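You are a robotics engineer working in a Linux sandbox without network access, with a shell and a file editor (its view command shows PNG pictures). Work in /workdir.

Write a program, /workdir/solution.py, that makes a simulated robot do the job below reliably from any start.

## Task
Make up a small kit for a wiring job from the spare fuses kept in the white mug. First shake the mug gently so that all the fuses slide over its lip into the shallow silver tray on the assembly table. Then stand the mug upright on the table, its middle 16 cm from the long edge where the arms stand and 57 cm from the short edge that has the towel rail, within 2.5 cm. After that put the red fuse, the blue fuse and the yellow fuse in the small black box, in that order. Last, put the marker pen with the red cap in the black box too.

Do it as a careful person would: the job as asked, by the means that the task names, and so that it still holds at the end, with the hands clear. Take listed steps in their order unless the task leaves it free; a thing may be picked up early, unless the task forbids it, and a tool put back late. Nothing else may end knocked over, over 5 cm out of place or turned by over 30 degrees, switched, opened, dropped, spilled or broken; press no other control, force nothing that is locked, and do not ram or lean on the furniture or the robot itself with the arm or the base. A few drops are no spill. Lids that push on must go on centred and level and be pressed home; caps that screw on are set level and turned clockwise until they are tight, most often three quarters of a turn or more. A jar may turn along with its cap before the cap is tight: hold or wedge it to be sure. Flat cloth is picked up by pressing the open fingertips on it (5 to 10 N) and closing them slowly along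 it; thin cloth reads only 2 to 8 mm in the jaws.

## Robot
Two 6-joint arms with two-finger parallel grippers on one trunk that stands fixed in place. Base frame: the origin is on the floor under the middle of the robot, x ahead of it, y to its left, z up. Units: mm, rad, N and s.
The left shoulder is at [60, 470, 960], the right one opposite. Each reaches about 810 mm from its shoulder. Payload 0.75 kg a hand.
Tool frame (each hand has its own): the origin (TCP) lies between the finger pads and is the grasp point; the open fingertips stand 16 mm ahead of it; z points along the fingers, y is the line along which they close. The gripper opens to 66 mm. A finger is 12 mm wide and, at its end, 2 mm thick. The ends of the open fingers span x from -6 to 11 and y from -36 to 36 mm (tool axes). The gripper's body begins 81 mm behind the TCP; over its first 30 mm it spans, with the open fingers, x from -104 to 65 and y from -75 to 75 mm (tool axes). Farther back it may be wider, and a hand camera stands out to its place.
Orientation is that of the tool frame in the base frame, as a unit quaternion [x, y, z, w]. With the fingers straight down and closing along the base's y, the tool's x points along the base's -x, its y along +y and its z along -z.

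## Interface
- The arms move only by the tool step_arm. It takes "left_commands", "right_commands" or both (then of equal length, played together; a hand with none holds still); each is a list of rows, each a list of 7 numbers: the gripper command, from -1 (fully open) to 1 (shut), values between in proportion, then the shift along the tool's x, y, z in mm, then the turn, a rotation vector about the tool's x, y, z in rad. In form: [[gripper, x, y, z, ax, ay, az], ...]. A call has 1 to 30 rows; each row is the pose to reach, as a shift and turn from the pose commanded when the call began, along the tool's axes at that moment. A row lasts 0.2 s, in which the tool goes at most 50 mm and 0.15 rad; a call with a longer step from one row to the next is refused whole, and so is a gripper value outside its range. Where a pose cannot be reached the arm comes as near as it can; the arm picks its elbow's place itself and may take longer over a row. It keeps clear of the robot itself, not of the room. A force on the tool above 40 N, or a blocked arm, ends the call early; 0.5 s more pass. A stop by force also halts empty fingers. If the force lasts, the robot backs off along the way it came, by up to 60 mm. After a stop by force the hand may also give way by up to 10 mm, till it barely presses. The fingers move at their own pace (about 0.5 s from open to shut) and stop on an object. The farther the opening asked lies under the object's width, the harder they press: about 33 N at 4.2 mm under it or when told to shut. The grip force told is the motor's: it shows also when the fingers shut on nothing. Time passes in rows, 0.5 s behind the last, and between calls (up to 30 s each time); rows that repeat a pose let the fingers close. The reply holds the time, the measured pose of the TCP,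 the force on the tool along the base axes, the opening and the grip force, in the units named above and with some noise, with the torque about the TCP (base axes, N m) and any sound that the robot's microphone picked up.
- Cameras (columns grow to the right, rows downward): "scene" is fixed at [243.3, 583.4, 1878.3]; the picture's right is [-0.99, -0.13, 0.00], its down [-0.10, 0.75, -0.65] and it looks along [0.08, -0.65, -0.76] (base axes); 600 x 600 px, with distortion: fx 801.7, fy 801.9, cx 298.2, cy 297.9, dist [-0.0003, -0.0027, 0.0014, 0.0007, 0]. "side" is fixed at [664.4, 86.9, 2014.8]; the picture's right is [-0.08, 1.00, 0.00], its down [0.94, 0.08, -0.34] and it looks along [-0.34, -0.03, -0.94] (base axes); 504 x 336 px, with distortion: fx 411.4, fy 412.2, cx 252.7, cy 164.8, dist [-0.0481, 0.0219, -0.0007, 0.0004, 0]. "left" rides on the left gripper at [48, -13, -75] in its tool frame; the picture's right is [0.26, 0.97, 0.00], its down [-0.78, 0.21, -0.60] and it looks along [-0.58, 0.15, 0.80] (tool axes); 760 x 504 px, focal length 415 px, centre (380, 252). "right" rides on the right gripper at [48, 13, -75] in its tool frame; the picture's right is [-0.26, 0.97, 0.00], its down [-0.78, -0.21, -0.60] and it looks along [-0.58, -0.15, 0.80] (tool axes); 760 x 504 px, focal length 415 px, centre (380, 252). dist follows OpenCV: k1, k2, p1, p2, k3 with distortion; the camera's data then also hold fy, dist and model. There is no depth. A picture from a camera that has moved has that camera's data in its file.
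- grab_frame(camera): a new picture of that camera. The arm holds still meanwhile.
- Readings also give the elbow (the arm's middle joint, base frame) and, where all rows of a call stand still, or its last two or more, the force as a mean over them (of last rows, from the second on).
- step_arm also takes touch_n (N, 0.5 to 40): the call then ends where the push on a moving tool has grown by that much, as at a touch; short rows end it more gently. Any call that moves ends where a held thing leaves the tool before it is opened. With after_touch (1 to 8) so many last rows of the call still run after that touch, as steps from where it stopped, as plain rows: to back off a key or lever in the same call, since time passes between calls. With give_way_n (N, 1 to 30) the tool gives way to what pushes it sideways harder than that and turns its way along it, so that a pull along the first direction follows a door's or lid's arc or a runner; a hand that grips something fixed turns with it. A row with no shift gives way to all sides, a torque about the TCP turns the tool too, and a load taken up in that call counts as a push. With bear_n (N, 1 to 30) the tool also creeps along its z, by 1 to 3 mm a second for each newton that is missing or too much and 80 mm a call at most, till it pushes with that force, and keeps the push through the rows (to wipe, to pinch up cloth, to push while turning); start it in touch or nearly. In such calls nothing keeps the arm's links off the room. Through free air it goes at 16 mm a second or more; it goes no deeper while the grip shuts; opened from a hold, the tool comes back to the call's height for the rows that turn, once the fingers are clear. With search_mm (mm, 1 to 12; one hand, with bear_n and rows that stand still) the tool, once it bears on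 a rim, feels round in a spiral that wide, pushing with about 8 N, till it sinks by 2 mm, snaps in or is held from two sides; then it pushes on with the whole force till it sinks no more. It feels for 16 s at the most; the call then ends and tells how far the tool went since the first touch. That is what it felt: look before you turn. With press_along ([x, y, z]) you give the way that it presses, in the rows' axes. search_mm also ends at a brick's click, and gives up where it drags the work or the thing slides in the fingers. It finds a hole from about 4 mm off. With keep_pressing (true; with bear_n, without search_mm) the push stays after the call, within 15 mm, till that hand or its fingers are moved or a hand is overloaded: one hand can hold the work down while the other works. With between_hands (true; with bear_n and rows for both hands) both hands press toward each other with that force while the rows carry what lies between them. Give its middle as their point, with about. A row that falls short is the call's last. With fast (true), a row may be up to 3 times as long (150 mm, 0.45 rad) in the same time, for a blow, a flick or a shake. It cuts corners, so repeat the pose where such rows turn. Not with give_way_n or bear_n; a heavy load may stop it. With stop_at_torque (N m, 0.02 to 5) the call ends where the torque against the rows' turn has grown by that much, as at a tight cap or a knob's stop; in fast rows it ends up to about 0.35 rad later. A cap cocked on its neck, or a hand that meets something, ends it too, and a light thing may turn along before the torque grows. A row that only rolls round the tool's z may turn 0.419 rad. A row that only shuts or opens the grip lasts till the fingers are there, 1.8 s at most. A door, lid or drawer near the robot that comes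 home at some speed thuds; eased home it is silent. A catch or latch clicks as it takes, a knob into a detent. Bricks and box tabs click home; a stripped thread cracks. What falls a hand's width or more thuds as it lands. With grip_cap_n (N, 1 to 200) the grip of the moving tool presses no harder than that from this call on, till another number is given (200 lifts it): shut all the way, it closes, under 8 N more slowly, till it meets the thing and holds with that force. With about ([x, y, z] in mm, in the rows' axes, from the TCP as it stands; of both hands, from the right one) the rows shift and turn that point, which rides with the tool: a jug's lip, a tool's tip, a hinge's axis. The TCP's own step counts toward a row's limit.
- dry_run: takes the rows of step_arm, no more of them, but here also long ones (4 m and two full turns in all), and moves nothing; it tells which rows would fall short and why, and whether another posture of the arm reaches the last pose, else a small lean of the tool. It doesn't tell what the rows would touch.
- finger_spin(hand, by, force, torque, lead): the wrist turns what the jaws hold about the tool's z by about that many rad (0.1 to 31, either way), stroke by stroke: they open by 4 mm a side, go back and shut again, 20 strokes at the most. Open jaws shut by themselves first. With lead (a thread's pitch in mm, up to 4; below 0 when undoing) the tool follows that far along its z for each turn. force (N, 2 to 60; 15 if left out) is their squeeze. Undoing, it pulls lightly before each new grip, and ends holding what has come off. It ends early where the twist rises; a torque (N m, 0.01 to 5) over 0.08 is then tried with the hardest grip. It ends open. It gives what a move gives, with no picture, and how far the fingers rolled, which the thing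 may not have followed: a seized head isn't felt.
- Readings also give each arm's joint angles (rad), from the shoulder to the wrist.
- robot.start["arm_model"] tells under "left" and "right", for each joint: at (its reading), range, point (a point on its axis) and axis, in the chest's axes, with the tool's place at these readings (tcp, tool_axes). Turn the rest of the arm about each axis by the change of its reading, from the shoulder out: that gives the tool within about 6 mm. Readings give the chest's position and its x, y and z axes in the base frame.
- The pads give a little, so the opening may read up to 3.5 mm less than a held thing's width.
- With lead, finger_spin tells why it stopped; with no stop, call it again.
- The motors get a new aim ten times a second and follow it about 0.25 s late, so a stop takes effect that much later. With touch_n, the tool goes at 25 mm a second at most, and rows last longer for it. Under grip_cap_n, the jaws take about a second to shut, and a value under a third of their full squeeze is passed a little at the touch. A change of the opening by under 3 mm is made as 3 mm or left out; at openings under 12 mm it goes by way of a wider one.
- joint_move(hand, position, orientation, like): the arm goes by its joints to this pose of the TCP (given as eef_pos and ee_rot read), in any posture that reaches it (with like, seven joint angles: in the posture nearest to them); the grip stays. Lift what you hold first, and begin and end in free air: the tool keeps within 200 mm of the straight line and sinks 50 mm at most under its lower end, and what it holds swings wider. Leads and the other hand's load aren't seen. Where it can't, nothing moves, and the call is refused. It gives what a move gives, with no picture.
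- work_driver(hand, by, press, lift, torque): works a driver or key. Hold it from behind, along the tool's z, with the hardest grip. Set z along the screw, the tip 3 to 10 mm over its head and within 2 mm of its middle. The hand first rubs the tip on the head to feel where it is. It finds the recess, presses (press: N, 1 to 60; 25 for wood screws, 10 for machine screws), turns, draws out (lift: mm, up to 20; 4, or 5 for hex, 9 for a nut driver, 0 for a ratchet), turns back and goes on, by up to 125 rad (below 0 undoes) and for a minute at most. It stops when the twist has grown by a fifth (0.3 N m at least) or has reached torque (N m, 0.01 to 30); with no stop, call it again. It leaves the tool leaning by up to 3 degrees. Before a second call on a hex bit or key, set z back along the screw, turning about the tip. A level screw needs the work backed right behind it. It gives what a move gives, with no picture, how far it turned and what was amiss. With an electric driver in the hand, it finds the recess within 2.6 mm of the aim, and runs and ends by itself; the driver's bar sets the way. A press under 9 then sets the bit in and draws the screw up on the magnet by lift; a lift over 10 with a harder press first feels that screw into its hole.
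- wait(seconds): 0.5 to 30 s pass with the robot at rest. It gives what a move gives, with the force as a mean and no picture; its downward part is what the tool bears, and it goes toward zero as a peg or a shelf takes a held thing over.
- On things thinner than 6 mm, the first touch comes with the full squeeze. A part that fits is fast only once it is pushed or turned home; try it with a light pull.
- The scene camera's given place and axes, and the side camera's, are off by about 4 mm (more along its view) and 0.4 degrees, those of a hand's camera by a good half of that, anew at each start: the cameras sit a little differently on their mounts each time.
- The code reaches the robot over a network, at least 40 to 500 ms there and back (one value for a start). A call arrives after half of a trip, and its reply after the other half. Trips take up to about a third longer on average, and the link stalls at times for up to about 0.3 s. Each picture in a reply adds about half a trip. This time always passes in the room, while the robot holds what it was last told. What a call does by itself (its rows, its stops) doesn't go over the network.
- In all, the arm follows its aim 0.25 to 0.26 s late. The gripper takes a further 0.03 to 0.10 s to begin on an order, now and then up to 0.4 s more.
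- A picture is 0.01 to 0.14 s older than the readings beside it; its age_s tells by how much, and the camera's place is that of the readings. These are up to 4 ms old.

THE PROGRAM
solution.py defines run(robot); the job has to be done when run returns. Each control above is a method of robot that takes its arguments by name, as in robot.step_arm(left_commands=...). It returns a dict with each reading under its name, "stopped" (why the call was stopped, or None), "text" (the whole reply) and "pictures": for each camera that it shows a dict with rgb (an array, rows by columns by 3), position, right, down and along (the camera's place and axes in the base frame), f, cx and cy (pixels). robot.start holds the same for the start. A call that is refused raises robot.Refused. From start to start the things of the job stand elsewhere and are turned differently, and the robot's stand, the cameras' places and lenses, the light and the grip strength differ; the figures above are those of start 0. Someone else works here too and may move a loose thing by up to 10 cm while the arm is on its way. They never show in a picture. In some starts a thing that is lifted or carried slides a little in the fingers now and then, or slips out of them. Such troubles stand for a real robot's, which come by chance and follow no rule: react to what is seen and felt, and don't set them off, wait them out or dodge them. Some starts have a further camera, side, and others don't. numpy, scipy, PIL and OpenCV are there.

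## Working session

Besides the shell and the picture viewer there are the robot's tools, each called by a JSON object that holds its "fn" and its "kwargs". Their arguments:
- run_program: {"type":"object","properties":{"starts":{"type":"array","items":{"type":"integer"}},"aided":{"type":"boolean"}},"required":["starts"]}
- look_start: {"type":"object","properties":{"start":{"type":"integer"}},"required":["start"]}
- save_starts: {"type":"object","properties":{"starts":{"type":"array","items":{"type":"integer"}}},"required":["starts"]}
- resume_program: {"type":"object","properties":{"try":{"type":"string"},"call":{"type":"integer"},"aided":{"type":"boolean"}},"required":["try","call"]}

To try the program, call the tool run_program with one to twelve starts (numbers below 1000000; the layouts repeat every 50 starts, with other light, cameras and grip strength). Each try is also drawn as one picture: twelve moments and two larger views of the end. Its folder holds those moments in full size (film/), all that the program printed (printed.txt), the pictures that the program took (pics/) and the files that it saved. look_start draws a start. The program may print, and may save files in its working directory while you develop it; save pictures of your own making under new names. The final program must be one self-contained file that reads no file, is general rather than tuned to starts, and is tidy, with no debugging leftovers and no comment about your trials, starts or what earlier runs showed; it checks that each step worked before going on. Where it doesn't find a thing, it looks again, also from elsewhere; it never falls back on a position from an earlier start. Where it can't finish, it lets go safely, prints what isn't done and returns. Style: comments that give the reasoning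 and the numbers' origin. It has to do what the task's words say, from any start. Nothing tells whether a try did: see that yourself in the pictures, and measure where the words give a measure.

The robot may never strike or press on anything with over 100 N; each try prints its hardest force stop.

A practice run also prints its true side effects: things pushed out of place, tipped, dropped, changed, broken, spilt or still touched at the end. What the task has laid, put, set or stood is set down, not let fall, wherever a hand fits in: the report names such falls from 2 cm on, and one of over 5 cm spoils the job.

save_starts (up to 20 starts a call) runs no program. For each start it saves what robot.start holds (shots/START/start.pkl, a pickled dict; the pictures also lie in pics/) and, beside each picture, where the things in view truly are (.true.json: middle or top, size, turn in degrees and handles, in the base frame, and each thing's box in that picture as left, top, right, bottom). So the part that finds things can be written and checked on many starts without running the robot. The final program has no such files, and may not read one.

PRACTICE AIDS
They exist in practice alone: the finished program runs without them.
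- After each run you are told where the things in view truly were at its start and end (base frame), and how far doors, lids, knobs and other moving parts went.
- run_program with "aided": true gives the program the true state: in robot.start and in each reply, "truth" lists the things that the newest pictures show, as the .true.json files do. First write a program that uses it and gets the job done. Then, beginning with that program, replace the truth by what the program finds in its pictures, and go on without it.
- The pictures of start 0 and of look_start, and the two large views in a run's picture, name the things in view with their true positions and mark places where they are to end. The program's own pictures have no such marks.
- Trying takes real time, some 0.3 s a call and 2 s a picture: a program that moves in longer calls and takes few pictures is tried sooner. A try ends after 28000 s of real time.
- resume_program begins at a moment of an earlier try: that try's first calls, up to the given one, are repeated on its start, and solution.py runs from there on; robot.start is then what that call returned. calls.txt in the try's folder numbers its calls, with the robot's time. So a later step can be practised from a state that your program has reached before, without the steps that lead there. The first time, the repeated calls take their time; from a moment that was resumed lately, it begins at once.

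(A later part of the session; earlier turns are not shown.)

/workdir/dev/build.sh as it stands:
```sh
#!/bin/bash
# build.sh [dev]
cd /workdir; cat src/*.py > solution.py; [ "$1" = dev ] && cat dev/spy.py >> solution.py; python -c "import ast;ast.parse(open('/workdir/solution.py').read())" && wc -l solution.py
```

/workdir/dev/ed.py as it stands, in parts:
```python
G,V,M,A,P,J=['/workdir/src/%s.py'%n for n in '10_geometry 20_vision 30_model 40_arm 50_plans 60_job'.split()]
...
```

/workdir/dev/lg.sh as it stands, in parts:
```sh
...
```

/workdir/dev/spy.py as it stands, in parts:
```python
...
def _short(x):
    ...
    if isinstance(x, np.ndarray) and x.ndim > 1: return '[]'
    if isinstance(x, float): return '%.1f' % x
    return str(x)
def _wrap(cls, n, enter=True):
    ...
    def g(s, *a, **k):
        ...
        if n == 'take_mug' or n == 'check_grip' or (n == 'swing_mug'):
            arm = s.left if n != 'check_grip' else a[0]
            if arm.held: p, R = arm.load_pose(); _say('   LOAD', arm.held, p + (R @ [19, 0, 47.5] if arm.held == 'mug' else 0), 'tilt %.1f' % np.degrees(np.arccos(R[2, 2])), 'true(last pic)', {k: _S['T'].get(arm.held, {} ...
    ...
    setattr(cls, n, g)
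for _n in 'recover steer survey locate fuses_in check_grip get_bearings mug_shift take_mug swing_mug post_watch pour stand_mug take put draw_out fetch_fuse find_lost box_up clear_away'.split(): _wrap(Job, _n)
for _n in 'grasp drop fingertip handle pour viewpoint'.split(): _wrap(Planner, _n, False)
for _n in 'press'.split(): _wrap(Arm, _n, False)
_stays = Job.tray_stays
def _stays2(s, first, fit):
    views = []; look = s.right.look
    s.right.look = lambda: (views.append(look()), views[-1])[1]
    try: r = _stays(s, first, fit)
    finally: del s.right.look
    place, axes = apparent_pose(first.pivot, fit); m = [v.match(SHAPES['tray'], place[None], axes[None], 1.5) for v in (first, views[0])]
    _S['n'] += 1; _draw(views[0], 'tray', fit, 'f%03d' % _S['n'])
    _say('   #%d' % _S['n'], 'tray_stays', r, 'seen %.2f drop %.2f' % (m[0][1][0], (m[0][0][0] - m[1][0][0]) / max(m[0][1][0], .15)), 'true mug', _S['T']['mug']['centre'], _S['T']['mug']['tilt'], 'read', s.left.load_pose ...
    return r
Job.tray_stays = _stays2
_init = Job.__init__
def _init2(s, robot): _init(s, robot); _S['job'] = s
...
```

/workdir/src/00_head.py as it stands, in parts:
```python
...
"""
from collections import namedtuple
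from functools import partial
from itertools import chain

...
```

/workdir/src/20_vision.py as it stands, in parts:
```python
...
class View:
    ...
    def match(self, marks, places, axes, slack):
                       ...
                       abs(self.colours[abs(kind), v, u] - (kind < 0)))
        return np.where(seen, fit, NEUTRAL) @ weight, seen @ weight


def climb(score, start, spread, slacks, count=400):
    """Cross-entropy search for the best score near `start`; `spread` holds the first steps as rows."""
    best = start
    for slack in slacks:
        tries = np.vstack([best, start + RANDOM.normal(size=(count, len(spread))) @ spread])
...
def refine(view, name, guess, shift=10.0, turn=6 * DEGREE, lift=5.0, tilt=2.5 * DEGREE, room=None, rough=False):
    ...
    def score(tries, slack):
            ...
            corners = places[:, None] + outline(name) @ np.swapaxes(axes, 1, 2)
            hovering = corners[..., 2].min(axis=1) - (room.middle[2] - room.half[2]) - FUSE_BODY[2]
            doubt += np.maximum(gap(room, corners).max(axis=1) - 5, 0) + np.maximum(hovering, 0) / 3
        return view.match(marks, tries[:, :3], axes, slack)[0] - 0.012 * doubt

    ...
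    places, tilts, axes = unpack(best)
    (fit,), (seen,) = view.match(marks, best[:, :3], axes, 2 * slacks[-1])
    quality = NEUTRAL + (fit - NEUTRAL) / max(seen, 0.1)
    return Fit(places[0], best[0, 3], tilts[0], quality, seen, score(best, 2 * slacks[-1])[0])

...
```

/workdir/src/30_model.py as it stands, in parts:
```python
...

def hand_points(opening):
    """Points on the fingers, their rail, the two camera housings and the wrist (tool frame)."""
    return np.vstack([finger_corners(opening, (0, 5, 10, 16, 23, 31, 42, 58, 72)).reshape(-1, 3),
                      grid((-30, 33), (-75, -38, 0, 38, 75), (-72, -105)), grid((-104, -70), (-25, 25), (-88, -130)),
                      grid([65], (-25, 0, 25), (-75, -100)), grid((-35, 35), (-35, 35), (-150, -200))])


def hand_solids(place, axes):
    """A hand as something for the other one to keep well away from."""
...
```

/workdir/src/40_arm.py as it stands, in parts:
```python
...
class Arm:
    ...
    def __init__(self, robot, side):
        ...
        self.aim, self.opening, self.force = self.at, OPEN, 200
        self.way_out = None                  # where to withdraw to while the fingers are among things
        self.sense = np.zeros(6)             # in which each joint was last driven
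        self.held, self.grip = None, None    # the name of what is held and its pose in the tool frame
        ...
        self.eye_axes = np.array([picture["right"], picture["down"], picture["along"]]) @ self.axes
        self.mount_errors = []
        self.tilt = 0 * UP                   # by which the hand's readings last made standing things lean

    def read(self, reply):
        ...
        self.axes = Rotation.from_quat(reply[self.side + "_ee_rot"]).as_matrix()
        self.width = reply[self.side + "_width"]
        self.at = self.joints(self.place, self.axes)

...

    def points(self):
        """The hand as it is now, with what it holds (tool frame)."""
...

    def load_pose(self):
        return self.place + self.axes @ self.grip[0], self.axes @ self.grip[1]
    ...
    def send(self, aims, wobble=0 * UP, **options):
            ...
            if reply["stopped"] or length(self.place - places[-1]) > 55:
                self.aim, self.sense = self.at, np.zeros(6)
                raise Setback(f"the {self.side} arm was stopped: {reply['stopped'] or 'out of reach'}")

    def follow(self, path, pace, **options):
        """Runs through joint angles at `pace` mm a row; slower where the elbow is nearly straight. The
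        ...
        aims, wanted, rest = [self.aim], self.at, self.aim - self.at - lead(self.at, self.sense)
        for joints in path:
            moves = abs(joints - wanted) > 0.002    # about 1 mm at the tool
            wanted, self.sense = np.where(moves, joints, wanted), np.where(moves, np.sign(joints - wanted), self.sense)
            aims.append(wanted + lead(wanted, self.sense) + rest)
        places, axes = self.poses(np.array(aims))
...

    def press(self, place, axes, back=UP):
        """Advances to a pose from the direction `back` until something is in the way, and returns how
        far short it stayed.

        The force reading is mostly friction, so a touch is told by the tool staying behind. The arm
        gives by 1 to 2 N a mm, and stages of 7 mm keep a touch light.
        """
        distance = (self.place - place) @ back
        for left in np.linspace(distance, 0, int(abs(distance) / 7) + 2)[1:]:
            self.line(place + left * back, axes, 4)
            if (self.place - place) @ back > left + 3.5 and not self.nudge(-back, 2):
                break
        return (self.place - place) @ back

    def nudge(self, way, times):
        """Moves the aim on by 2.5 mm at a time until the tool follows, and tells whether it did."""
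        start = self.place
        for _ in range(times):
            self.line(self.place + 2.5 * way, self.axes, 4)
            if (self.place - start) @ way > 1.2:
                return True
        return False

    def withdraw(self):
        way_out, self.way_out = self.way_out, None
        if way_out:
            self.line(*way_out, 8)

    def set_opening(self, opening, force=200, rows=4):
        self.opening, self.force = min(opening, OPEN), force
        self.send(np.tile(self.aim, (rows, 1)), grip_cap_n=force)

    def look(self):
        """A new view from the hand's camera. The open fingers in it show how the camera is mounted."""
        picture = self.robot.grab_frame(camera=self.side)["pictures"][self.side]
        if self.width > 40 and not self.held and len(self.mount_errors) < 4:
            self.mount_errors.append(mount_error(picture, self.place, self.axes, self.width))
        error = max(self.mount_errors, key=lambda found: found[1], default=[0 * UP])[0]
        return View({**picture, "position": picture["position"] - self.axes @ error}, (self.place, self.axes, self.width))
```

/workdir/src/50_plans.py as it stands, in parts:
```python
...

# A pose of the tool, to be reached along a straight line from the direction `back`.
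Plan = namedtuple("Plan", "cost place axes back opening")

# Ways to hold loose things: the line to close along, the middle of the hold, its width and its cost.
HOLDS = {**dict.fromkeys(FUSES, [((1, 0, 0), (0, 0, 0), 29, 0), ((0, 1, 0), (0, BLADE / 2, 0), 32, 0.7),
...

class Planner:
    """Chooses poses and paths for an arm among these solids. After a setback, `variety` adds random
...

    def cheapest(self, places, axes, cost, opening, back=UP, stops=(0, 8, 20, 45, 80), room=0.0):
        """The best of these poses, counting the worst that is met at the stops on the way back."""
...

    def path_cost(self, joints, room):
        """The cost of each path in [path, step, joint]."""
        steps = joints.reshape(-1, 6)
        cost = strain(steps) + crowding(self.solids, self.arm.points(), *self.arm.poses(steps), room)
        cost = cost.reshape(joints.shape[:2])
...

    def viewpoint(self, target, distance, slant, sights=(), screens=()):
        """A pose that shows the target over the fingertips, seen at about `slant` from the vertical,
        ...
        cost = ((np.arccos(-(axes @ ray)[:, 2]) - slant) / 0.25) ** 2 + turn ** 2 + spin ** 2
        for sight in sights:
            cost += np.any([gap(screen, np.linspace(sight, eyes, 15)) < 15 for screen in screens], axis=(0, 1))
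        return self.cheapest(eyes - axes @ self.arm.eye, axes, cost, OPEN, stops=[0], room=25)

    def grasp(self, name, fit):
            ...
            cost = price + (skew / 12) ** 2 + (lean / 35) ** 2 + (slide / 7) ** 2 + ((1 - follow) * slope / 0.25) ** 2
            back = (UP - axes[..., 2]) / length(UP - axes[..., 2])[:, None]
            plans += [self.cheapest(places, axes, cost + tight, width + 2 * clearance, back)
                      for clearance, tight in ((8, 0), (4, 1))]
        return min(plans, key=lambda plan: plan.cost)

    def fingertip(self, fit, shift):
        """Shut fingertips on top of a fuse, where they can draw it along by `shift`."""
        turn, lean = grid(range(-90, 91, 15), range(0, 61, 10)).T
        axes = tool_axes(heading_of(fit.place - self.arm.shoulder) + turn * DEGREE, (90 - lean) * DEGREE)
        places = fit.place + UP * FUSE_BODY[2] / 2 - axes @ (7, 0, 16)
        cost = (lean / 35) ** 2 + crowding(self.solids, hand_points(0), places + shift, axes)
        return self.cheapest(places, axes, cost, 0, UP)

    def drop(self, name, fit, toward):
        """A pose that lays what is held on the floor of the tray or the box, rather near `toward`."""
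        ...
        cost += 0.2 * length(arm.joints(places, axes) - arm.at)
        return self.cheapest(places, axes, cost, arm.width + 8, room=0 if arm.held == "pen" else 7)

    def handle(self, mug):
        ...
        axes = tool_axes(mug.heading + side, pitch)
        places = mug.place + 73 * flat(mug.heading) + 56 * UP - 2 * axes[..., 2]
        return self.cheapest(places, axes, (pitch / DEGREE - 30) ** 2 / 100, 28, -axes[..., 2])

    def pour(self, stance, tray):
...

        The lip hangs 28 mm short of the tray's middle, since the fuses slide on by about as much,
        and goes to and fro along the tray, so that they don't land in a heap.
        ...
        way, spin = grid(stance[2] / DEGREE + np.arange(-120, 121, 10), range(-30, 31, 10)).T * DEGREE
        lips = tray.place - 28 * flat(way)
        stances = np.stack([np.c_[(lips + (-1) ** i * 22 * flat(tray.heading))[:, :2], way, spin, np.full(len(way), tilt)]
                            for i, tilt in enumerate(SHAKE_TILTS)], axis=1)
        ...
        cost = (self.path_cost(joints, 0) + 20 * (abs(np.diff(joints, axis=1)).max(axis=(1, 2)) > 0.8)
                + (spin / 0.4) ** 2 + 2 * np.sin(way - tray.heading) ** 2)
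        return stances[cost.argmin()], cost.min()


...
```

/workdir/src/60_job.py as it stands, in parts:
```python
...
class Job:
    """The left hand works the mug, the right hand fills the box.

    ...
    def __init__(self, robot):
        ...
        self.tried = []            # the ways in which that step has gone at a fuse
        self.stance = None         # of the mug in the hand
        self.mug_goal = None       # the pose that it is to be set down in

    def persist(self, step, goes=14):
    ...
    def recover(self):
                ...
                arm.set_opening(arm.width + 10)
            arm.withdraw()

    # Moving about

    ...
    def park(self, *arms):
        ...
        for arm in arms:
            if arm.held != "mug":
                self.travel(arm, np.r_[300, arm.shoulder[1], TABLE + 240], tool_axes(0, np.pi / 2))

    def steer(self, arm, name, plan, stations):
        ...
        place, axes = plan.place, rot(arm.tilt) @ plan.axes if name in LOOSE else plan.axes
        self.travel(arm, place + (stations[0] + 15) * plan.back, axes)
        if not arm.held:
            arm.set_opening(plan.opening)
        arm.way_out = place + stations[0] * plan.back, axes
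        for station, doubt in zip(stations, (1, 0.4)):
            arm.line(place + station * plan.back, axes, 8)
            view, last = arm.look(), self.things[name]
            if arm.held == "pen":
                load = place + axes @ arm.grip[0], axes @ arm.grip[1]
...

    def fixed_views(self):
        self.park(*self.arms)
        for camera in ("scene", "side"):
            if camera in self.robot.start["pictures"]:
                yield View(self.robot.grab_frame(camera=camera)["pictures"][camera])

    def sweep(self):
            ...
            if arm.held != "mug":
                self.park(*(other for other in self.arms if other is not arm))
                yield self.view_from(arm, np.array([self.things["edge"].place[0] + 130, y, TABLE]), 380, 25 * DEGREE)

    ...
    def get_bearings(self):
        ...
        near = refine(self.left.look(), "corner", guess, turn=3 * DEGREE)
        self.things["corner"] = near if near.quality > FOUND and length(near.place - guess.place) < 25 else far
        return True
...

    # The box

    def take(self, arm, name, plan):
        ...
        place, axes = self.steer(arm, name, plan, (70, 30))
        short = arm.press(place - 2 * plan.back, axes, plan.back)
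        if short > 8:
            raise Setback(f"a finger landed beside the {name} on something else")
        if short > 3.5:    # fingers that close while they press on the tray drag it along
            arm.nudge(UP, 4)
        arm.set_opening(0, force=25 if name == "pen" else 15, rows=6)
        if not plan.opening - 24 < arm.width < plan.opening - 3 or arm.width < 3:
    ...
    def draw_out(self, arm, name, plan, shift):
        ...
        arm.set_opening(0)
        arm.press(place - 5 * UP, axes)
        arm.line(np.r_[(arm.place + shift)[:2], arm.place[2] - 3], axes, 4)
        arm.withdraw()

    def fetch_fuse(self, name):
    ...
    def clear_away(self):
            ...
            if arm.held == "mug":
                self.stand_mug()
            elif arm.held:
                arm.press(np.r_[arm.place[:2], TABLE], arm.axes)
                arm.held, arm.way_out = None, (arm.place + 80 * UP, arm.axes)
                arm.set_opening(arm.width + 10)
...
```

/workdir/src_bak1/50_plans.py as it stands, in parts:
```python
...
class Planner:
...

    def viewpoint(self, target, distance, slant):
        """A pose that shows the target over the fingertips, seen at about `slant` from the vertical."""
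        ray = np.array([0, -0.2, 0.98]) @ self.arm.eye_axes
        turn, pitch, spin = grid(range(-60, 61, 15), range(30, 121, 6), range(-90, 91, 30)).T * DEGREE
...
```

```bash
cd /workdir && W=170 dev/lg.sh 017_start8 437 485 all | grep -v -E "grasp =|find_fuse|fuses_in|locate|viewpoint|fingertip" | head -40; echo; W=170 dev/lg.sh 017_start34 800 870 all | grep -v -E "grasp =|find_fuse|fuses_in|locate|viewpoint|fingertip" | head -40
```

```text
 437.2 .173 r 9 [396.3 -78.8 1056.9] F [-13. -16. -8.] w 66.0 0.0 
 437.2 .174 PIC right
 437.2 #67 search tray [454. -0.3 915.2] h 157 tilt [0.2 -1.1] q 0.89 seen 0.74 ERR [4. -0.3 -4.8] yaw -0.8 ttilt 0 0.5s
 437.2 TRUE fuses [([436.0, -330.0, 928.0], 105.0, 180), ([404.0, 43.0, 928.0], 162.0, 180), ([436.0, 43.0, 928.0], -22.0, 0)]
 437.2 draw_out right blue fuse Plan(3.7 at [407.7 46.7 944.3] h 71 p 50 open 0) [19.6 -22.7 -0. ]
 437.2 steer right blue fuse Plan(3.7 at [407.7 46.7 944.3] h 71 p 50 open 44) 70 35
 447.6 .175 r 6 [412.3 43.5 1028.7] F [3. 3. 6.] w 66.0 0.0 
 449.6 .176 r 4 [411.4 43.8 1026.8] F [-7. -10. -2.] w 43.9 0.1 
 451.2 .177 r 3 [408.2 46.8 1013.5] F [5. 5. 6.] w 43.9 0.1 
 451.2 .178 PIC right
 451.2 #70 refine blue fuse [436.8 53.4 924.8] h 161 tilt [-11.1 6. ] q 0.69 seen 0.41 ERR [-1. 4.8 -1.9] yaw 3.2 ttilt 0 0.4s
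 454.9 .179 r 7 [435.6 48.6 984.6] F [-15. -15. -3.] w 43.9 0.1 
 454.9 .180 PIC right
 454.9 #71 refine blue fuse [436.3 54.5 924.8] h 160 tilt [-11.3 6.6] q 0.66 seen 0.55 ERR [-1.7 6. -1.9] yaw 2.3 ttilt 0 0.4s
 454.9 steer = [434.6 49.9 945.5] [] 
 458.3 .181 r 4 [437.7 48.6 985.9] F [-11. -14. -2.] w 0.0 19.6 
 460.2 .182 r 5 [434. 47.7 972.8] F [6. 5. 4.] w 0.0 20.0 
 461.7 .183 r 3 [434.7 50.4 977. ] F [-14. -16. -3.] w 0.0 19.7 
 463.3 .184 r 3 [433.5 50.8 973.1] F [5. 5. 6.] w 0.0 19.3 
 465.1 .185 r 4 [433.6 50.9 968.7] F [-3. -1. 4.] w 0.0 19.4 
 466.8 .186 r 4 [433.7 50.9 960.2] F [-2. -2. 4.] w 0.0 19.7 
 468.3 .187 r 3 [435. 52.3 958.8] F [9. 11. 12.] w 0.0 19.6 
 469.7 .188 r 2 [435.2 52.6 958.8] F [8. 11. 12.] w 0.0 19.9 
 471.0 .189 r 2 [435.2 52.7 958.7] F [9. 12. 12.] w 0.0 19.7 
 471.0 press = 18.2 | off [0.6 2.8 18.2]
 474.9 .190 r 15 [453.6 27.7 948.5] F [12. 15. -1.] w 0.0 19.6 
 478.5 .191 r 13 [408.5 45.9 1011.6] F [0. -0. -8.] w 0.0 20.0 
 478.5 box_up = False 
 478.5 box_up blue fuse
 482.1 .192 r 13 [420.2 -332.8 1086.1] F [9. 3. -1.] w 0.0 19.2 
 484.3 .193 r 4 [420. -334. 1087.8] F [13. 5. 3.] w 65.5 0.1 
 484.3 .194 PIC right
 484.3 #72 search box [438.4 -315.4 917.9] h 161 tilt [-2.2 -0.7] q 0.96 seen 0.79 ERR [2.4 0.6 -1.6] yaw -0.7 ttilt 0 0.6s
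 484.3 TRUE fuses [([436.0, -330.0, 928.0], 105.0, 180), ([405.0, 46.0, 928.0], 162.0, 180), ([443.0, 36.0, 928.0], -22.0, 0)]
 484.3 fetch_fuse blue fuse

 807.6 .346 r 16 [299.6 -466.8 1158.2] F [13. 2. 8.] w 66.0 0.1 
 807.6 draw_out left yellow fuse Plan(38.2 at [529.8 83.2 943.5] h -24 p 50 open 0) [6.1 -29.4 -0. ]
 807.6 steer left yellow fuse Plan(38.2 at [529.8 83.2 943.5] h -24 p 50 open 44) 70 35
 811.7 .347 l 16 [538. 89.2 1032.8] F [-16. 15. -4.] w 47.8 0.1 
 813.5 .348 l 4 [538. 88.2 1033.2] F [-10. 10. -2.] w 43.8 0.1 
 816.0 .349 l 8 [529.4 86.1 1013.5] F [18. -16. 4.] w 43.8 0.1 
 816.0 .350 PIC left
 816.0 #124 refine yellow fuse [548.1 61.9 924.8] h 184 tilt [-4.2 4.3] q 0.81 seen 0.25 ERR [6.6 0.9 -2.8] yaw 2.3 ttilt 0 0.5s
 820.1 .351 l 9 [543.8 65.8 979.1] F [-15. 15. -2.] w 43.8 0.1 
 820.1 .352 PIC left
 820.1 #125 refine yellow fuse [550.6 59.1 921.6] h 182 tilt [-2.5 3.8] q 0.86 seen 0.74 ERR [8.9 -1.9 -6.1] yaw 0.4 ttilt 0 0.6s
 820.1 steer = [546.3 61.4 942.4] [] 
 823.8 .353 l 4 [544.8 64.2 980.7] F [-2. 4. 2.] w 0.0 20.3 
 825.5 .354 l 4 [544.4 60.4 972.5] F [-16. 15. -2.] w 0.0 19.8 
 827.2 .355 l 4 [547. 62. 968.3] F [4. -6. 6.] w 0.0 19.7 
 828.7 .356 l 3 [546.7 62.6 964.3] F [-3. 2. 3.] w 0.0 20.4 
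 830.5 .357 l 4 [547. 62.2 956.7] F [3. -2. 6.] w 0.0 20.2 
 831.9 .358 l 3 [546.7 61.7 950.8] F [3. -6. 7.] w 0.0 20.1 
 833.7 .359 l 4 [547. 61.4 950.4] F [11. -9. 10.] w 0.0 19.7 
 835.0 .360 l 2 [546.9 60.8 950. ] F [5. -4. 11.] w 0.0 20.5 
 836.3 .361 l 2 [547. 60.1 949.7] F [5. -6. 12.] w 0.0 20.6 
 836.3 press = 12.3 | off [0.7 -1.3 12.3]
 839.4 .362 l 10 [555.9 35.1 948.1] F [-15. 19. 2.] w 0.0 20.2 
 843.2 .363 l 15 [526.3 77.6 1000.5] F [17. -16. 1.] w 0.0 19.6 
 843.2 box_up = False 
 843.2 box_up yellow fuse
 847.4 .364 l 16 [303.9 464.9 1156.8] F [12. -2. 9.] w 0.0 20.4 
 850.5 .365 r 11 [497.1 -221.6 1064.9] F [-15. -9. -6.] w 66.0 0.1 
 850.5 .366 PIC right
 850.5 #126 search box [579.5 -188.9 916.3] h 102 tilt [-1.7 -5.7] q 0.89 seen 0.80 ERR [-2.5 15.1 -3.2] yaw 5.1 ttilt 0 0.7s
 850.5 TRUE fuses [([608.0, -204.0, 928.0], 94.0, 0), ([575.0, -199.0, 928.0], -173.0, 0), ([546.0, 35.0, 928.0], 2.0, 0)]
 850.5 fetch_fuse yellow fuse
 859.1 .367 r 12 [447.7 2.1 1057.7] F [-8. -10. -1.] w 66.0 0.1 
 859.1 .368 PIC right
 859.1 #129 search tray [547. 23.9 921.7] h 105 tilt [-1.2 -6.4] q 0.91 seen 0.78 ERR [-6. 20.9 1.7] yaw 4.5 ttilt 0 0.7s
 859.1 TRUE fuses [([608.0, -204.0, 928.0], 94.0, 0), ([575.0, -199.0, 928.0], -173.0, 0), ([546.0, 35.0, 928.0], 2.0, 0)]
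 859.1 take right yellow fuse Plan(18.1 at [526.9 51.2 940.5] h 20 p 40 open 48)
 859.1 steer right yellow fuse Plan(18.1 at [526.9 51.2 940.5] h 20 p 40 open 48) 70 30
 867.1 .369 r 12 [493.6 37.5 1015.9] F [-9. -16. 0.] w 66.0 0.0 
 869.0 .370 r 4 [493.7 38. 1015. ] F [-11. -20. -1.] w 48.0 0.1 
```

```bash
cd /workdir && W=200 dev/lg.sh 017_start8 425 456 | grep -E "#|TRUE"; python dev/fm.py 3 0.66 017_start8 67 68:z 69:z 70 71 76:z
```

```text
 431.2 #65 search box [436. -314.2 918.7] h 161 tilt [-2.2 -1.9] q 0.94 seen 0.84 ERR [-0. 1.8 -0.8] yaw -0.6 ttilt 0 0.6s
 431.2 #66 find_fuse red fuse [441. -326.1 933.8] h 105 tilt [-0.7 2.5] q 0.98 seen 1.00 ERR [-0.8 2.4 6.1] yaw -0.3 ttilt 180 1.7s
 431.2 TRUE fuses [([436.0, -330.0, 928.0], 105.0, 180), ([404.0, 43.0, 928.0], 162.0, 180), ([436.0, 43.0, 928.0], -22.0, 0)]
 437.2 #67 search tray [454. -0.3 915.2] h 157 tilt [0.2 -1.1] q 0.89 seen 0.74 ERR [4. -0.3 -4.8] yaw -0.8 ttilt 0 0.5s
 437.2 #68 find_fuse blue fuse [409.3 51.4 923.5] h 161 tilt [-11.4 4.6] q 0.78 seen 1.00 ERR [3.5 2.8 -3.2] yaw -0.5 ttilt 180 1.8s
 437.2 #69 find_fuse yellow fuse [442.2 51. 922.8] h 158 tilt [-7. 6.1] q 0.91 seen 1.00 ERR [4. 2.5 -4.3] yaw -0.2 ttilt 0 1.8s
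 437.2 TRUE fuses [([436.0, -330.0, 928.0], 105.0, 180), ([404.0, 43.0, 928.0], 162.0, 180), ([436.0, 43.0, 928.0], -22.0, 0)]
 451.2 #70 refine blue fuse [436.8 53.4 924.8] h 161 tilt [-11.1 6. ] q 0.69 seen 0.41 ERR [-1. 4.8 -1.9] yaw 3.2 ttilt 0 0.4s
 454.9 #71 refine blue fuse [436.3 54.5 924.8] h 160 tilt [-11.3 6.6] q 0.66 seen 0.55 ERR [-1.7 6. -1.9] yaw 2.3 ttilt 0 0.4s
```

View /workdir/v/a.png

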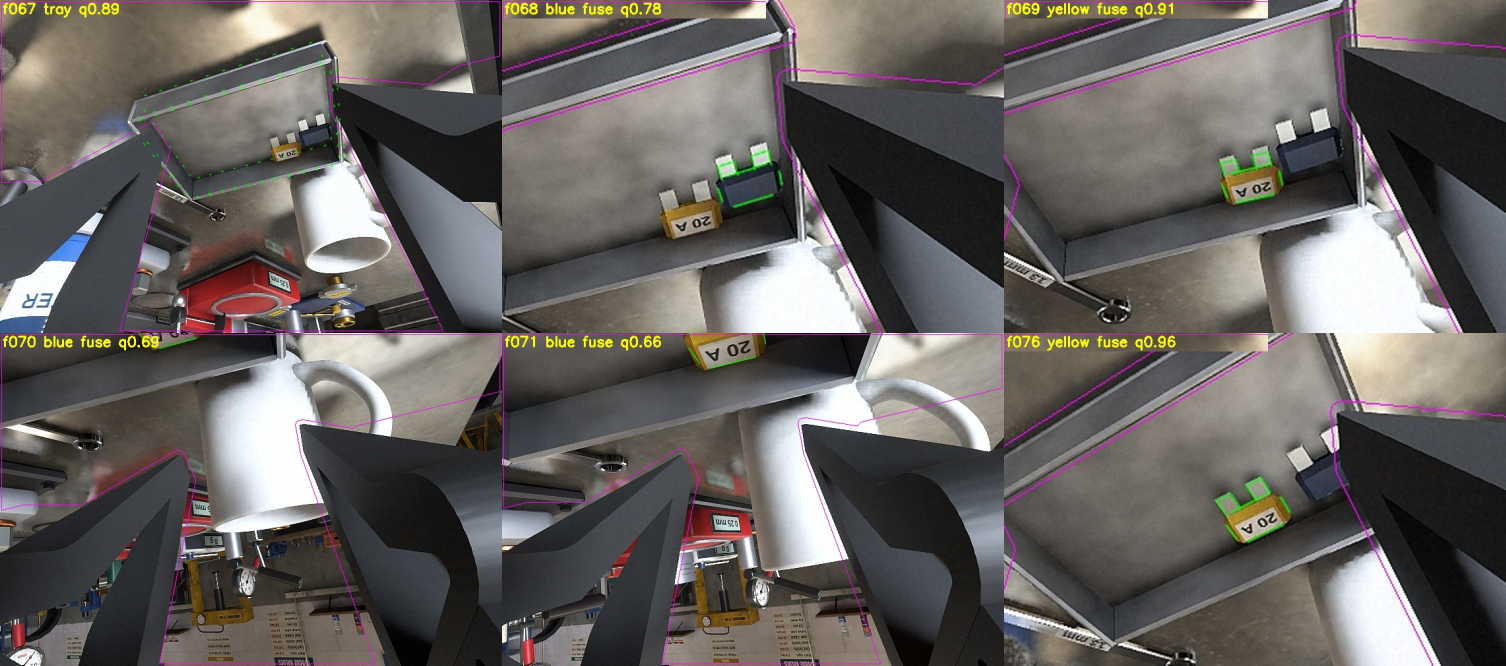

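```bash
cd /workdir && rm -rf src_bak2 && cp -r src src_bak2 && cd dev && cat > e1.py <<'E'
from ed import *
# ---- vision: colour check, floor
sub(V,'''            hovering = corners[..., 2].min(axis=1) - (room.middle[2] - room.half[2]) - FUSE_BODY[2]
            doubt += np.maximum(gap(room, corners).max(axis=1) - 5, 0) + np.maximum(hovering, 0) / 3
''','''            height = corners[..., 2].min(axis=1) - (room.middle[2] - room.half[2])
            doubt += np.maximum([gap(room, corners).max(axis=1) - 5, -height - 1, (height - FUSE_BODY[2]) / 3], 0).sum(axis=0)
''')
sub(V,'''    (fit,), (seen,) = view.match(marks, best[:, :3], axes, 2 * slacks[-1])
    quality = NEUTRAL + (fit - NEUTRAL) / max(seen, 0.1)
''','''    quality, seen = view.quality(marks, best[0, :3], axes[0], 2 * slacks[-1])
    if name in FUSES:    # they differ in nothing but colour
        quality = min(quality, 0.4 + view.quality(marks[marks[:, 10] > 0], best[0, :3], axes[0], 1)[0])
''')
sub(V,'''        return np.where(seen, fit, NEUTRAL) @ weight, seen @ weight
''','''        return np.where(seen, fit, NEUTRAL) @ weight, seen @ weight

    def quality(self, marks, place, axes, slack):
        """The same for one pose, counting only the marks in view."""
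        (fit,), (seen,) = self.match(marks, place[None], axes[None], slack)
        return NEUTRAL + (fit - NEUTRAL) / max(seen, 0.1), seen
''')
# ---- model
between(M,'def hand_points','def hand_solids','''def hand_points(opening):
    """Points on the fingers, their rail, the housing on its back and the wrist (tool frame)."""
    return np.vstack([finger_corners(opening, (0, 5, 10, 16, 23, 31, 42, 58, 72)).reshape(-1, 3),
                      grid((-30, 33), (-75, -38, 0, 38, 75), (-72, -105)), grid((-104, -70), (-25, 25), (-88, -130)),
                      grid((-35, 35), (-35, 35), (-150, -200))])


''')
# ---- arm
sub(A,'''        self.way_out = None                  # where to withdraw to while the fingers are among things
''','''        self.way_out = None                  # what `withdraw` needs while the fingers are among things
        self.stopped = False                 # whether the last move ended early
''')
sub(A,'''        self.mount_errors = []
''','''        self.housing = self.eye + grid((-8, 0, 8), (-8, 8), (-1, -9, -17)) @ self.eye_axes    # of the camera
        self.mount_errors = []
''')
sub(A,'''        self.width = reply[self.side + "_width"]
''','''        self.width, self.elbow = reply[self.side + "_width"], np.array(reply[self.side + "_elbow"], float)
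''')
between(A,'    def points(self):','    def load_pose','''    def points(self, opening):
        """The hand with its camera and what it holds (tool frame)."""
        return np.vstack([hand_points(opening), self.housing, self.load_points()])

    def hide_in(self, view):
        """Covers the forearm, the hand and what it holds in another camera's view."""
        hand, link = self.points(self.width), 28 * grid((-1, 1), (-1, 1), (-1, 1))
        for part in (hand[hand[:, 2] > -60], hand[hand[:, 2] < -50]):
            view.cover(self.place + part @ self.axes.T, 8)
        view.cover(np.vstack([self.elbow + link, self.place - HAND * self.axes[:, 2] + link]), 8)

''')
sub(A,'''                self.aim, self.sense = self.at, np.zeros(6)
''','''                self.aim, self.sense, self.stopped = self.at, np.zeros(6), True
''')
between(A,'    def follow(','        for joints in path:','''    def trail(self):
        """The soft joints trail their aims; this is the part of it that `lead` doesn't explain."""
        return self.aim - self.at - lead(self.at, self.sense)

    def follow(self, path, pace, trail=None, **options):
        """Runs through joint angles at `pace` mm a row; slower where the elbow is nearly straight.
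        The aims allow for the present trail, unless another is given."""
        aims, wanted, trail = [self.aim], self.at, self.trail() if trail is None else trail
''')
sub(A,'lead(wanted, self.sense) + rest)','lead(wanted, self.sense) + trail)')
between(A,'    def press(','    def set_opening','''    def press(self, place, axes, back=UP):
        """Advances to a pose from the direction `back` until something is in the way, eases off
        there, and returns how far short it stayed.

        The force reading is mostly friction, so a touch is told by the tool staying behind. The arm
        gives by 1 to 2 N a mm, and stages of 7 mm keep a touch light.
        """
        distance, free = (self.place - place) @ back, self.trail()
        for left in np.linspace(distance, 0, int(abs(distance) / 7) + 2)[1:]:
            self.line(place + left * back, axes, 4)
            behind = (self.place - place) @ back - left
            if behind > 3.5 and not self.nudge(-back):
                break
            if behind < 1.5:
                free = self.trail()
        short = (self.place - place) @ back
        if behind > 1.5:
            self.line(self.place + 1.5 * back, self.axes, 4, trail=free)
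        return short

    def nudge(self, way):
        """Moves the aim on twice by 2.5 mm, and tells whether the tool followed."""
        start = self.place
        for _ in range(2):
            self.line(self.place + 2.5 * way, self.axes, 4)
            if (self.place - start) @ way > 1.2:
                return True
        return False

    def withdraw(self):
        """Goes back out the way it came in, the first part of it straight up."""
        if self.way_out:
            (place, axes, rise), self.way_out = self.way_out, None
            if min(rise, place[2] - self.place[2]) > 10:
                self.line(self.place + min(rise, place[2] - self.place[2]) * UP, self.axes, 6)
            self.line(place, axes, 8)

    def fold(self):
        """Bends a nearly straight arm. Friction reads as the largest force where shoulder and elbow
        turn against each other, so they take turns: up by the one, then in by the other."""
        self.way_out, upright = None, self.axes
        for turns in ((-0.2, -0.005), (0.005, 0.25)):
            place, axes = self.poses(self.at + [0, *turns, 0, 0, 0])
            self.follow([self.joints(place + HAND * (upright - axes)[:, 2], upright)], 8)

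''')
# ---- plans
between(P,'# A pose of the tool, to be','# Ways to hold','''# A pose of the tool, and how it is reached: along the tool's own axis, which keeps the goal in the
# camera's view, and straight down for the last `rise` mm.
Plan = namedtuple("Plan", "cost place axes opening rise")
RISE = 20.0

''')
sub(P,'''class Planner:''','''def way_back(axes, rise, distance):
    """The shift from a planned pose to where the tool is this far before it."""
    return min(distance, rise) * UP - max(distance - rise, 0) * axes[..., 2]


class Planner:''')
between(P,'    def cheapest(','    def path_cost','''    def cheapest(self, places, axes, cost, opening, rise=RISE, stops=(0, 8, 20, 45, 80), room=0.0):
        """The best of these poses, counting the worst that is met at the stops on the way to them."""
        points, stops = self.arm.points(opening), [places + way_back(axes, rise, stop) for stop in stops]
        cost = cost + self.variety * RANDOM.random(len(places))
        cost = cost + np.max([strain(self.arm.joints(stop, axes)) for stop in stops], axis=0)
        best = Plan(np.inf, *[None] * 4)
        for few in np.array_split(np.argsort(cost), len(cost) // 300 + 1):
            if cost[few[0]] >= best.cost:
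                break
            total = cost[few] + np.max([crowding(self.solids, points, stop[few], axes[few], room) for stop in stops], axis=0)
            i = few[total.argmin()]
            best = min(best, Plan(total.min(), places[i], axes[i], opening, rise), key=lambda plan: plan.cost)
        return best

''')
sub(P,'self.arm.points(), *self','self.arm.points(self.arm.width), *self')
between(P,'    def viewpoint(','        ray =','''    def viewpoint(self, target, distance, slant):
        """A pose that shows the target over the fingertips, seen at about `slant` from the vertical."""
''')
sub(P,'''        for sight in sights:
            cost += np.any([gap(screen, np.linspace(sight, eyes, 15)) < 15 for screen in screens], axis=(0, 1))
''','')
sub(P,'''            back = (UP - axes[..., 2]) / length(UP - axes[..., 2])[:, None]
            plans += [self.cheapest(places, axes, cost + tight, width + 2 * clearance, back)
                      for clearance, tight in ((8, 0), (4, 1))]
''','''            plans += [self.cheapest(places, axes, cost + tight, width + 2 * clearance) for clearance, tight in ((8, 0), (4, 1))]
''')
between(P,'    def fingertip(','    def drop(','''    def fingertip(self, fit, shift):
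        """Shut fingertips on top of a fuse, where they can draw it along by `shift`."""
        turn, lean, x, y = grid(range(-90, 91, 15), range(0, 61, 5), (-7, 0, 7), (-5, 0, 5)).T
        axes = tool_axes(heading_of(fit.place - self.arm.shoulder) + turn * DEGREE, (90 - lean) * DEGREE)
        places = fit.place + np.c_[x, y, 0 * x] @ fit.axes.T + UP * FUSE_BODY[2] / 2 - axes @ (7, 0, 16)
        cost = (lean / 35) ** 2 + (x / 10) ** 2 + (y / 7) ** 2
        return self.cheapest(places, axes, cost + crowding(self.solids, self.arm.points(0), places + shift, axes), 0, room=3)

''')
sub(P,'arm.width + 8, room=0','arm.width + 8, np.inf, room=0')
sub(P,'73 * flat(mug.heading)','72 * flat(mug.heading)')
sub(P,', 28, -axes[..., 2])',', 28, rise=0)')
sub(P,'28 mm short','35 mm short'); sub(P,'tray.place - 28 * flat(way)','tray.place - 35 * flat(way)'); sub(P,'* 22 * flat(tray.heading)','* 14 * flat(tray.heading)')
sub(P,'''                + (spin / 0.4) ** 2 + 2 * np.sin(way - tray.heading) ** 2)
''','''                + (spin / 0.4) ** 2 + 2 * np.sin(way - tray.heading) ** 2
                + 9 * ramp(joints[..., 2].min(axis=1), 1.2, 0.6) ** 2)    # the load adds to the friction
''')
# ---- job
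sub(J,'"""The left hand works the mug, the right hand fills the box.','"""The right hand fills the box; the mug goes to the hand that can pour it more easily.')
sub(J,'''        self.stance = None         # of the mug in the hand
        self.mug_goal = None       # the pose that it is to be set down in
''','''        self.mug_spot = None       # where the mug belongs, as the fixed camera sees it
        self.mug_goal = None       # the pose to set it down in, as the hand that holds it sees it
        self.stances = []          # those that it has gone through, to go back the same way
''')
sub(J,'''            arm.withdraw()

    # Moving about''','''            stopped, arm.stopped = arm.stopped, False
            if stopped and arm.at[2] < 0.8:
                arm.fold()
            arm.withdraw()

    # Moving about''')
sub(J,'''            if arm.held != "mug":
                self.travel(arm, np.r_[300''','''            self.travel(arm, np.r_[300''')
sub(J,'''        self.travel(arm, place + (stations[0] + 15) * plan.back, axes)
''','''        self.travel(arm, place + way_back(axes, plan.rise, stations[0] + 15), axes)
''')
sub(J,'''        arm.way_out = place + stations[0] * plan.back, axes
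        for station, doubt in zip(stations, (1, 0.4)):
            arm.line(place + station * plan.back, axes, 8)
''','''        for station, doubt in zip(stations, (1, 0.4)):
            arm.way_out = place + way_back(axes, plan.rise, stations[0]), axes, plan.rise
            arm.line(place + way_back(axes, plan.rise, station), axes, 8)
''')
sub(J,'''            if arm.held != "mug":
                self.park(*(other for other in self.arms if other is not arm))
                yield self.view_from''','''            self.park(*(other for other in self.arms if other is not arm))
            yield self.view_from''')
sub(J,'''    def fixed_views(self):
        self.park(*self.arms)
        for camera in ("scene", "side"):
            if camera in self.robot.start["pictures"]:
                yield View(self.robot.grab_frame(camera=camera)["pictures"][camera])
''','''    def fixed_view(self, camera):
        return View(self.robot.grab_frame(camera=camera)["pictures"][camera])

    def fixed_views(self):
        self.park(*self.arms)
        return (self.fixed_view(camera) for camera in ("scene", "side") if camera in self.robot.start["pictures"])
''')
between(J,'        self.things["corner"] = near if','    # The box\n','''        corner, mug = near if near.quality > FOUND and length(near.place - guess.place) < 25 else far, self.things["mug"]
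        out, along = flat(edge.heading), flat(edge.heading + np.pi / 2)
        off = ((FROM_LONG_EDGE - (mug.place - edge.place) @ out) * out
               + ((corner.place - mug.place) @ along - FROM_SHORT_EDGE) * along)
        # The cameras' errors alone come to as much as 15 mm, so less is no sign of the mug being off.
        self.mug_spot = mug.place + off * ramp(length(off), 15, 25)
        return True

    # The mug

    def mug_shift(self):
        """How far the mug has to move. Its handle doesn't show from afar when it is in front of the
        mug, so the heading that was last known stands."""
        heading = self.things["mug"].heading
        self.survey("mug", "tray")
        mug = self.things["mug"] = self.things["mug"]._replace(heading=heading)
        # With its handle, the mug's middle lies 19 mm off its axis; this aim suits both. Part of the
        # 25 mm allowed may be spent on keeping clear of the tray.
        aim, offsets = self.mug_spot - 7 * flat(heading), grid(range(-12, 13, 3), range(-12, 13, 3), [0])
        cost = crowding(solids_of("tray", *pose_of("tray", self.things["tray"])), outline("mug"), aim + offsets, np.eye(3), room=12)
        return aim + offsets[np.argmin(cost + (length(offsets) / 8) ** 2)] - mug.place

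    def mug_cost(self, arm, shift, to_pour):
        """How hard it would be for this arm to take the mug, to pour if asked, and to set it down."""
        mug, twin = self.things["mug"], copy(arm)
        planner = Planner(twin, self.planner(arm, ["mug"]).solids)
        plan = planner.handle(mug)
        twin.place, twin.axes, twin.width = plan.place, plan.axes, 10
        twin.take_on("mug", *pose_of("mug", mug))
        cost = plan.cost + planner.path_cost(twin.joints(plan.place + shift, plan.axes)[None, None], 0)[0] / 4
        return cost + (planner.pour(upright_stance(mug.place + shift, mug.heading), self.things["tray"])[1] if to_pour else 0)

    def take_mug(self, shift, to_pour=False):
        """Lifts the mug by its handle and holds it over its place, `shift` away. Returns the arm."""
        arm, stood = min(self.arms, key=lambda arm: self.mug_cost(arm, shift, to_pour)), self.things["mug"].place
        self.locate(arm, "mug")
        plan = self.planner(arm, ["mug"]).handle(self.things["mug"])
        place, axes = self.steer(arm, "mug", plan, (80, 40))
        mug = self.things["mug"]
        if length(mug.place - stood) > 30:
            raise Setback("the mug has been moved")
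        if arm.press(place, axes, -axes[:, 2]) > 10:
            raise Setback("a finger didn't get through the handle")
        arm.set_opening(0)
        if not 5 < arm.width < 18:    # the handle is 9 to 12 mm thick
            raise Setback("the fingers missed the handle")
        seen, leaning = apparent_pose(arm.place, mug)
        arm.take_on("mug", seen, leaning)
        self.mug_goal, self.stances = (seen + shift, leaning), [upright_stance(mug.place, mug.heading)]
        arm.way_out = None
        arm.line(arm.place + 60 * UP, axes, 6)
        self.check_grip(arm, arm.look())
        self.swing_mug(arm, upright_stance(mug.place + shift, mug.heading), 12)
        del self.stances[0]
        return arm

    def swing_mug(self, arm, stance, pace, **options):
        stances = np.linspace(self.stances[-1], stance, 25)[1:]
        arm.follow(arm.joints(*arm.holding_at(*mug_poses(stances))), pace, **options)
        self.stances.append(stance)

    def set_mug_down(self, arm):
        """Swings the mug back by way of the stance that the shaking began from, and stands it up."""
        while len(self.stances) > 1:
            earlier = self.stances[:-1][:2]
            self.swing_mug(arm, earlier[-1], 12)
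            self.stances = earlier
        self.check_grip(arm, arm.look())
        place, axes = arm.holding_at(*self.mug_goal)
        arm.line(place + 30 * UP, axes, 8)
        arm.way_out = place + 50 * UP, axes, 0
        if arm.press(place - 8 * UP, axes) > 27:
            self.mug_goal = self.mug_goal[0] + 8 * flat(heading_of(place - self.things["tray"].place)), self.mug_goal[1]
            raise Setback("something is in the mug's way")
        arm.set_opening(0, force=4, rows=6)    # a slack grip lets it settle on its foot
        self.things["mug"] = Fit(np.r_[arm.load_pose()[0][:2], TABLE], heading_of(self.mug_goal[1][:, 0]))
        arm.held, arm.way_out = None, (arm.place - 80 * axes[:, 2], axes, 0)
        arm.set_opening(34)    # the inner finger is then halfway between the handle and the wall
        arm.withdraw()

    def tray_stays(self, arm, first):
        """Whether the tray's edges still show as in the first view, where the arm doesn't hide them."""
        view, first = self.fixed_view("scene"), copy(first)
        arm.hide_in(view)
        first.open = view.open
        (before, _), (now, _) = (one.quality(SHAPES["tray"], *pose_of("tray", self.things["tray"]), 1.5) for one in (first, view))
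        return before - now < 0.22

    def pour(self):
        """Shakes the mug out over the tray, as long as that is seen to stay put, and sets it down."""
        for arm in self.arms:
            if arm.held:
                self.set_mug_down(arm)
        shift, first = self.mug_shift(), self.fixed_view("scene")
        arm = self.take_mug(shift, to_pour=True)
        stances, _ = self.planner(arm).pour(self.stances[-1], self.things["tray"])
        self.swing_mug(arm, stances[0], 12)
        for stance in stances[1:]:
            if self.tried.count("alarm") < 3 and not self.tray_stays(arm, first):    # three in a row are false
                self.tried.append("alarm")
                raise Setback("the tray seems to have been moved")
            self.swing_mug(arm, stance, 4, wobble=6 * flat(stance[2]))
        self.set_mug_down(arm)
        self.park(self.left)
        # A fuse that still doesn't show after a second shaking isn't in the mug either.
        self.tried.append("shaken")
        return len(self.fuses_in("tray")) == len(FUSES) or self.tried.count("shaken") > 1

    def stand_mug(self):
        """Checks that the mug stands at its place, and stands it there if not."""
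        for arm in self.arms:
            if arm.held:
                self.set_mug_down(arm)
        shift = self.mug_shift()
        if length(shift) > 12:
            self.take_mug(shift)
        return length(shift) <= 12

''')
sub(J,'''        short = arm.press(place - 2 * plan.back, axes, plan.back)
        if short > 8:
            raise Setback(f"a finger landed beside the {name} on something else")
        if short > 3.5:    # fingers that close while they press on the tray drag it along
            arm.nudge(UP, 4)
''','''        if arm.press(place - 2 * UP, axes) > 8:
            raise Setback(f"a finger landed beside the {name} on something else")
''')
sub(J,'''        arm.press(place - 5 * UP, axes)
        arm.line(np.r_[(arm.place + shift)[:2], arm.place[2] - 3], axes, 4)
        arm.withdraw()
''','''        if arm.press(place - 8 * UP, axes) > 22:
            raise Setback(f"the fingertips didn't get down to the {name}")
        free, target = arm.trail(), arm.place - 6 * UP    # that presses with some 6 N
        arm.line(target, axes, 4)
        arm.line(target + shift, axes, 4, trail=free)
        arm.line(arm.place + 2 * UP, axes, 4, trail=free)
        arm.way_out = arm.place + way_back(axes, RISE, 70), axes, RISE
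        arm.withdraw()
''')
sub(J,'''                self.stand_mug()
''','''                self.set_mug_down(arm)
''')
sub(J,'(arm.place + 80 * UP, arm.axes)','(arm.place + 80 * UP, arm.axes, 0)')
sub(H,'from collections import namedtuple\n','from collections import namedtuple\nfrom copy import copy\n')
# ---- spy
sub(SPY,"arm = s.left if n != 'check_grip' else a[0]","arm = r if n == 'take_mug' else a[0]")
sub(SPY,"swing_mug post_watch pour","swing_mug set_mug_down pour")
sub(SPY,"for _n in 'press'.split(): _wrap(Arm, _n, False)","for _n in 'press'.split(): _wrap(Arm, _n, False)\n_wrap(Arm, 'fold'); _wrap(Job, 'mug_cost', False)")
between(SPY,"_stays = Job.tray_stays","Job.tray_stays = _stays2",'''_stays = Job.tray_stays
def _stays2(s, arm, first):
    views = []; look = s.fixed_view
    s.fixed_view = lambda c: (views.append(look(c)), views[-1])[1]
    try: r = _stays(s, arm, first)
    finally: del s.fixed_view
    first = copy(first); first.open = views[0].open; fit = s.things['tray']
    m = [v.quality(SHAPES['tray'], *pose_of('tray', fit), 1.5) for v in (first, views[0])]
    _S['n'] += 1; _draw(views[0], 'tray', fit, 'f%03d' % _S['n'])
    _say('   #%d' % _S['n'], 'tray_stays', r, 'seen %.2f drop %.2f' % (m[0][1], m[0][0] - m[1][0]), 'true mug', _S['T']['mug']['centre'], _S['T']['mug']['tilt'], 'read', arm.load_pose()[0] + arm.load_pose()[1] @ [19, 0, 47.5], 'fuses', [o['centre'] for o in _S['T']['fuses']])
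    return r
''')
sub(SPY,"    if isinstance(x, float): return '%.1f' % x","    if isinstance(x, (float, np.floating)): return '%.1f' % x")
E
python e1.py && cd .. && grep -n "back" src/*.py | grep -v -E "Setback|setbacks|way_back|#" | cut -c1-170; dev/build.sh dev; grep -n "elbow" start0/pics/000_left.json; python -c "
import pickle; s=pickle.load(open('shots/3/start.pkl','rb')); print(s.keys())"
```

```text
src/10_geometry.py:94:        back, front = -2.5 - 0.19 * depth, np.interp(depth, (0, 42, 58, 72), (8.9, 17.7, 31, 33))
src/10_geometry.py:97:                         for x, y in ((back, inner), (front, inner), (front, outer), (back, outer))])
src/30_model.py:63:    """Points on the fingers, their rail, the housing on its back and the wrist (tool frame)."""
src/40_arm.py:144:    def press(self, place, axes, back=UP):
src/40_arm.py:145:        """Advances to a pose from the direction `back` until something is in the way, eases off
src/40_arm.py:151:        distance, free = (self.place - place) @ back, self.trail()
src/40_arm.py:153:            self.line(place + left * back, axes, 4)
src/40_arm.py:154:            behind = (self.place - place) @ back - left
src/40_arm.py:155:            if behind > 3.5 and not self.nudge(-back):
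src/40_arm.py:159:        short = (self.place - place) @ back
src/40_arm.py:161:            self.line(self.place + 1.5 * back, self.axes, 4, trail=free)
src/40_arm.py:174:        """Goes back out the way it came in, the first part of it straight up."""
src/50_plans.py:23:    """Chooses poses and paths for an arm among these solids. After a setback, `variety` adds random
src/60_job.py:16:    has seen its result; `persist` repeats it after a setback.
src/60_job.py:270:        """Swings the mug back by way of the stance that the shaking began from, and stands it up."""
src/60_job.py:439:        """Sets down whatever is still held, and takes both hands back."""
1474 solution.py
dict_keys(['stopped', 'text', 'clock', 'left_eef_pos', 'left_ee_rot', 'left_contact_force', 'left_torque', 'left_width', 'left_grasp_force', 'left_joint angles', 'left_elbow', 'right_eef_pos', 'right_ee_rot', 'right_contact_force', 'right_torque', 'right_width', 'right_grasp_force', 'right_joint angles', 'right_elbow', 'chest position', 'chest axes', 'pictures', 'arm_model'])
```

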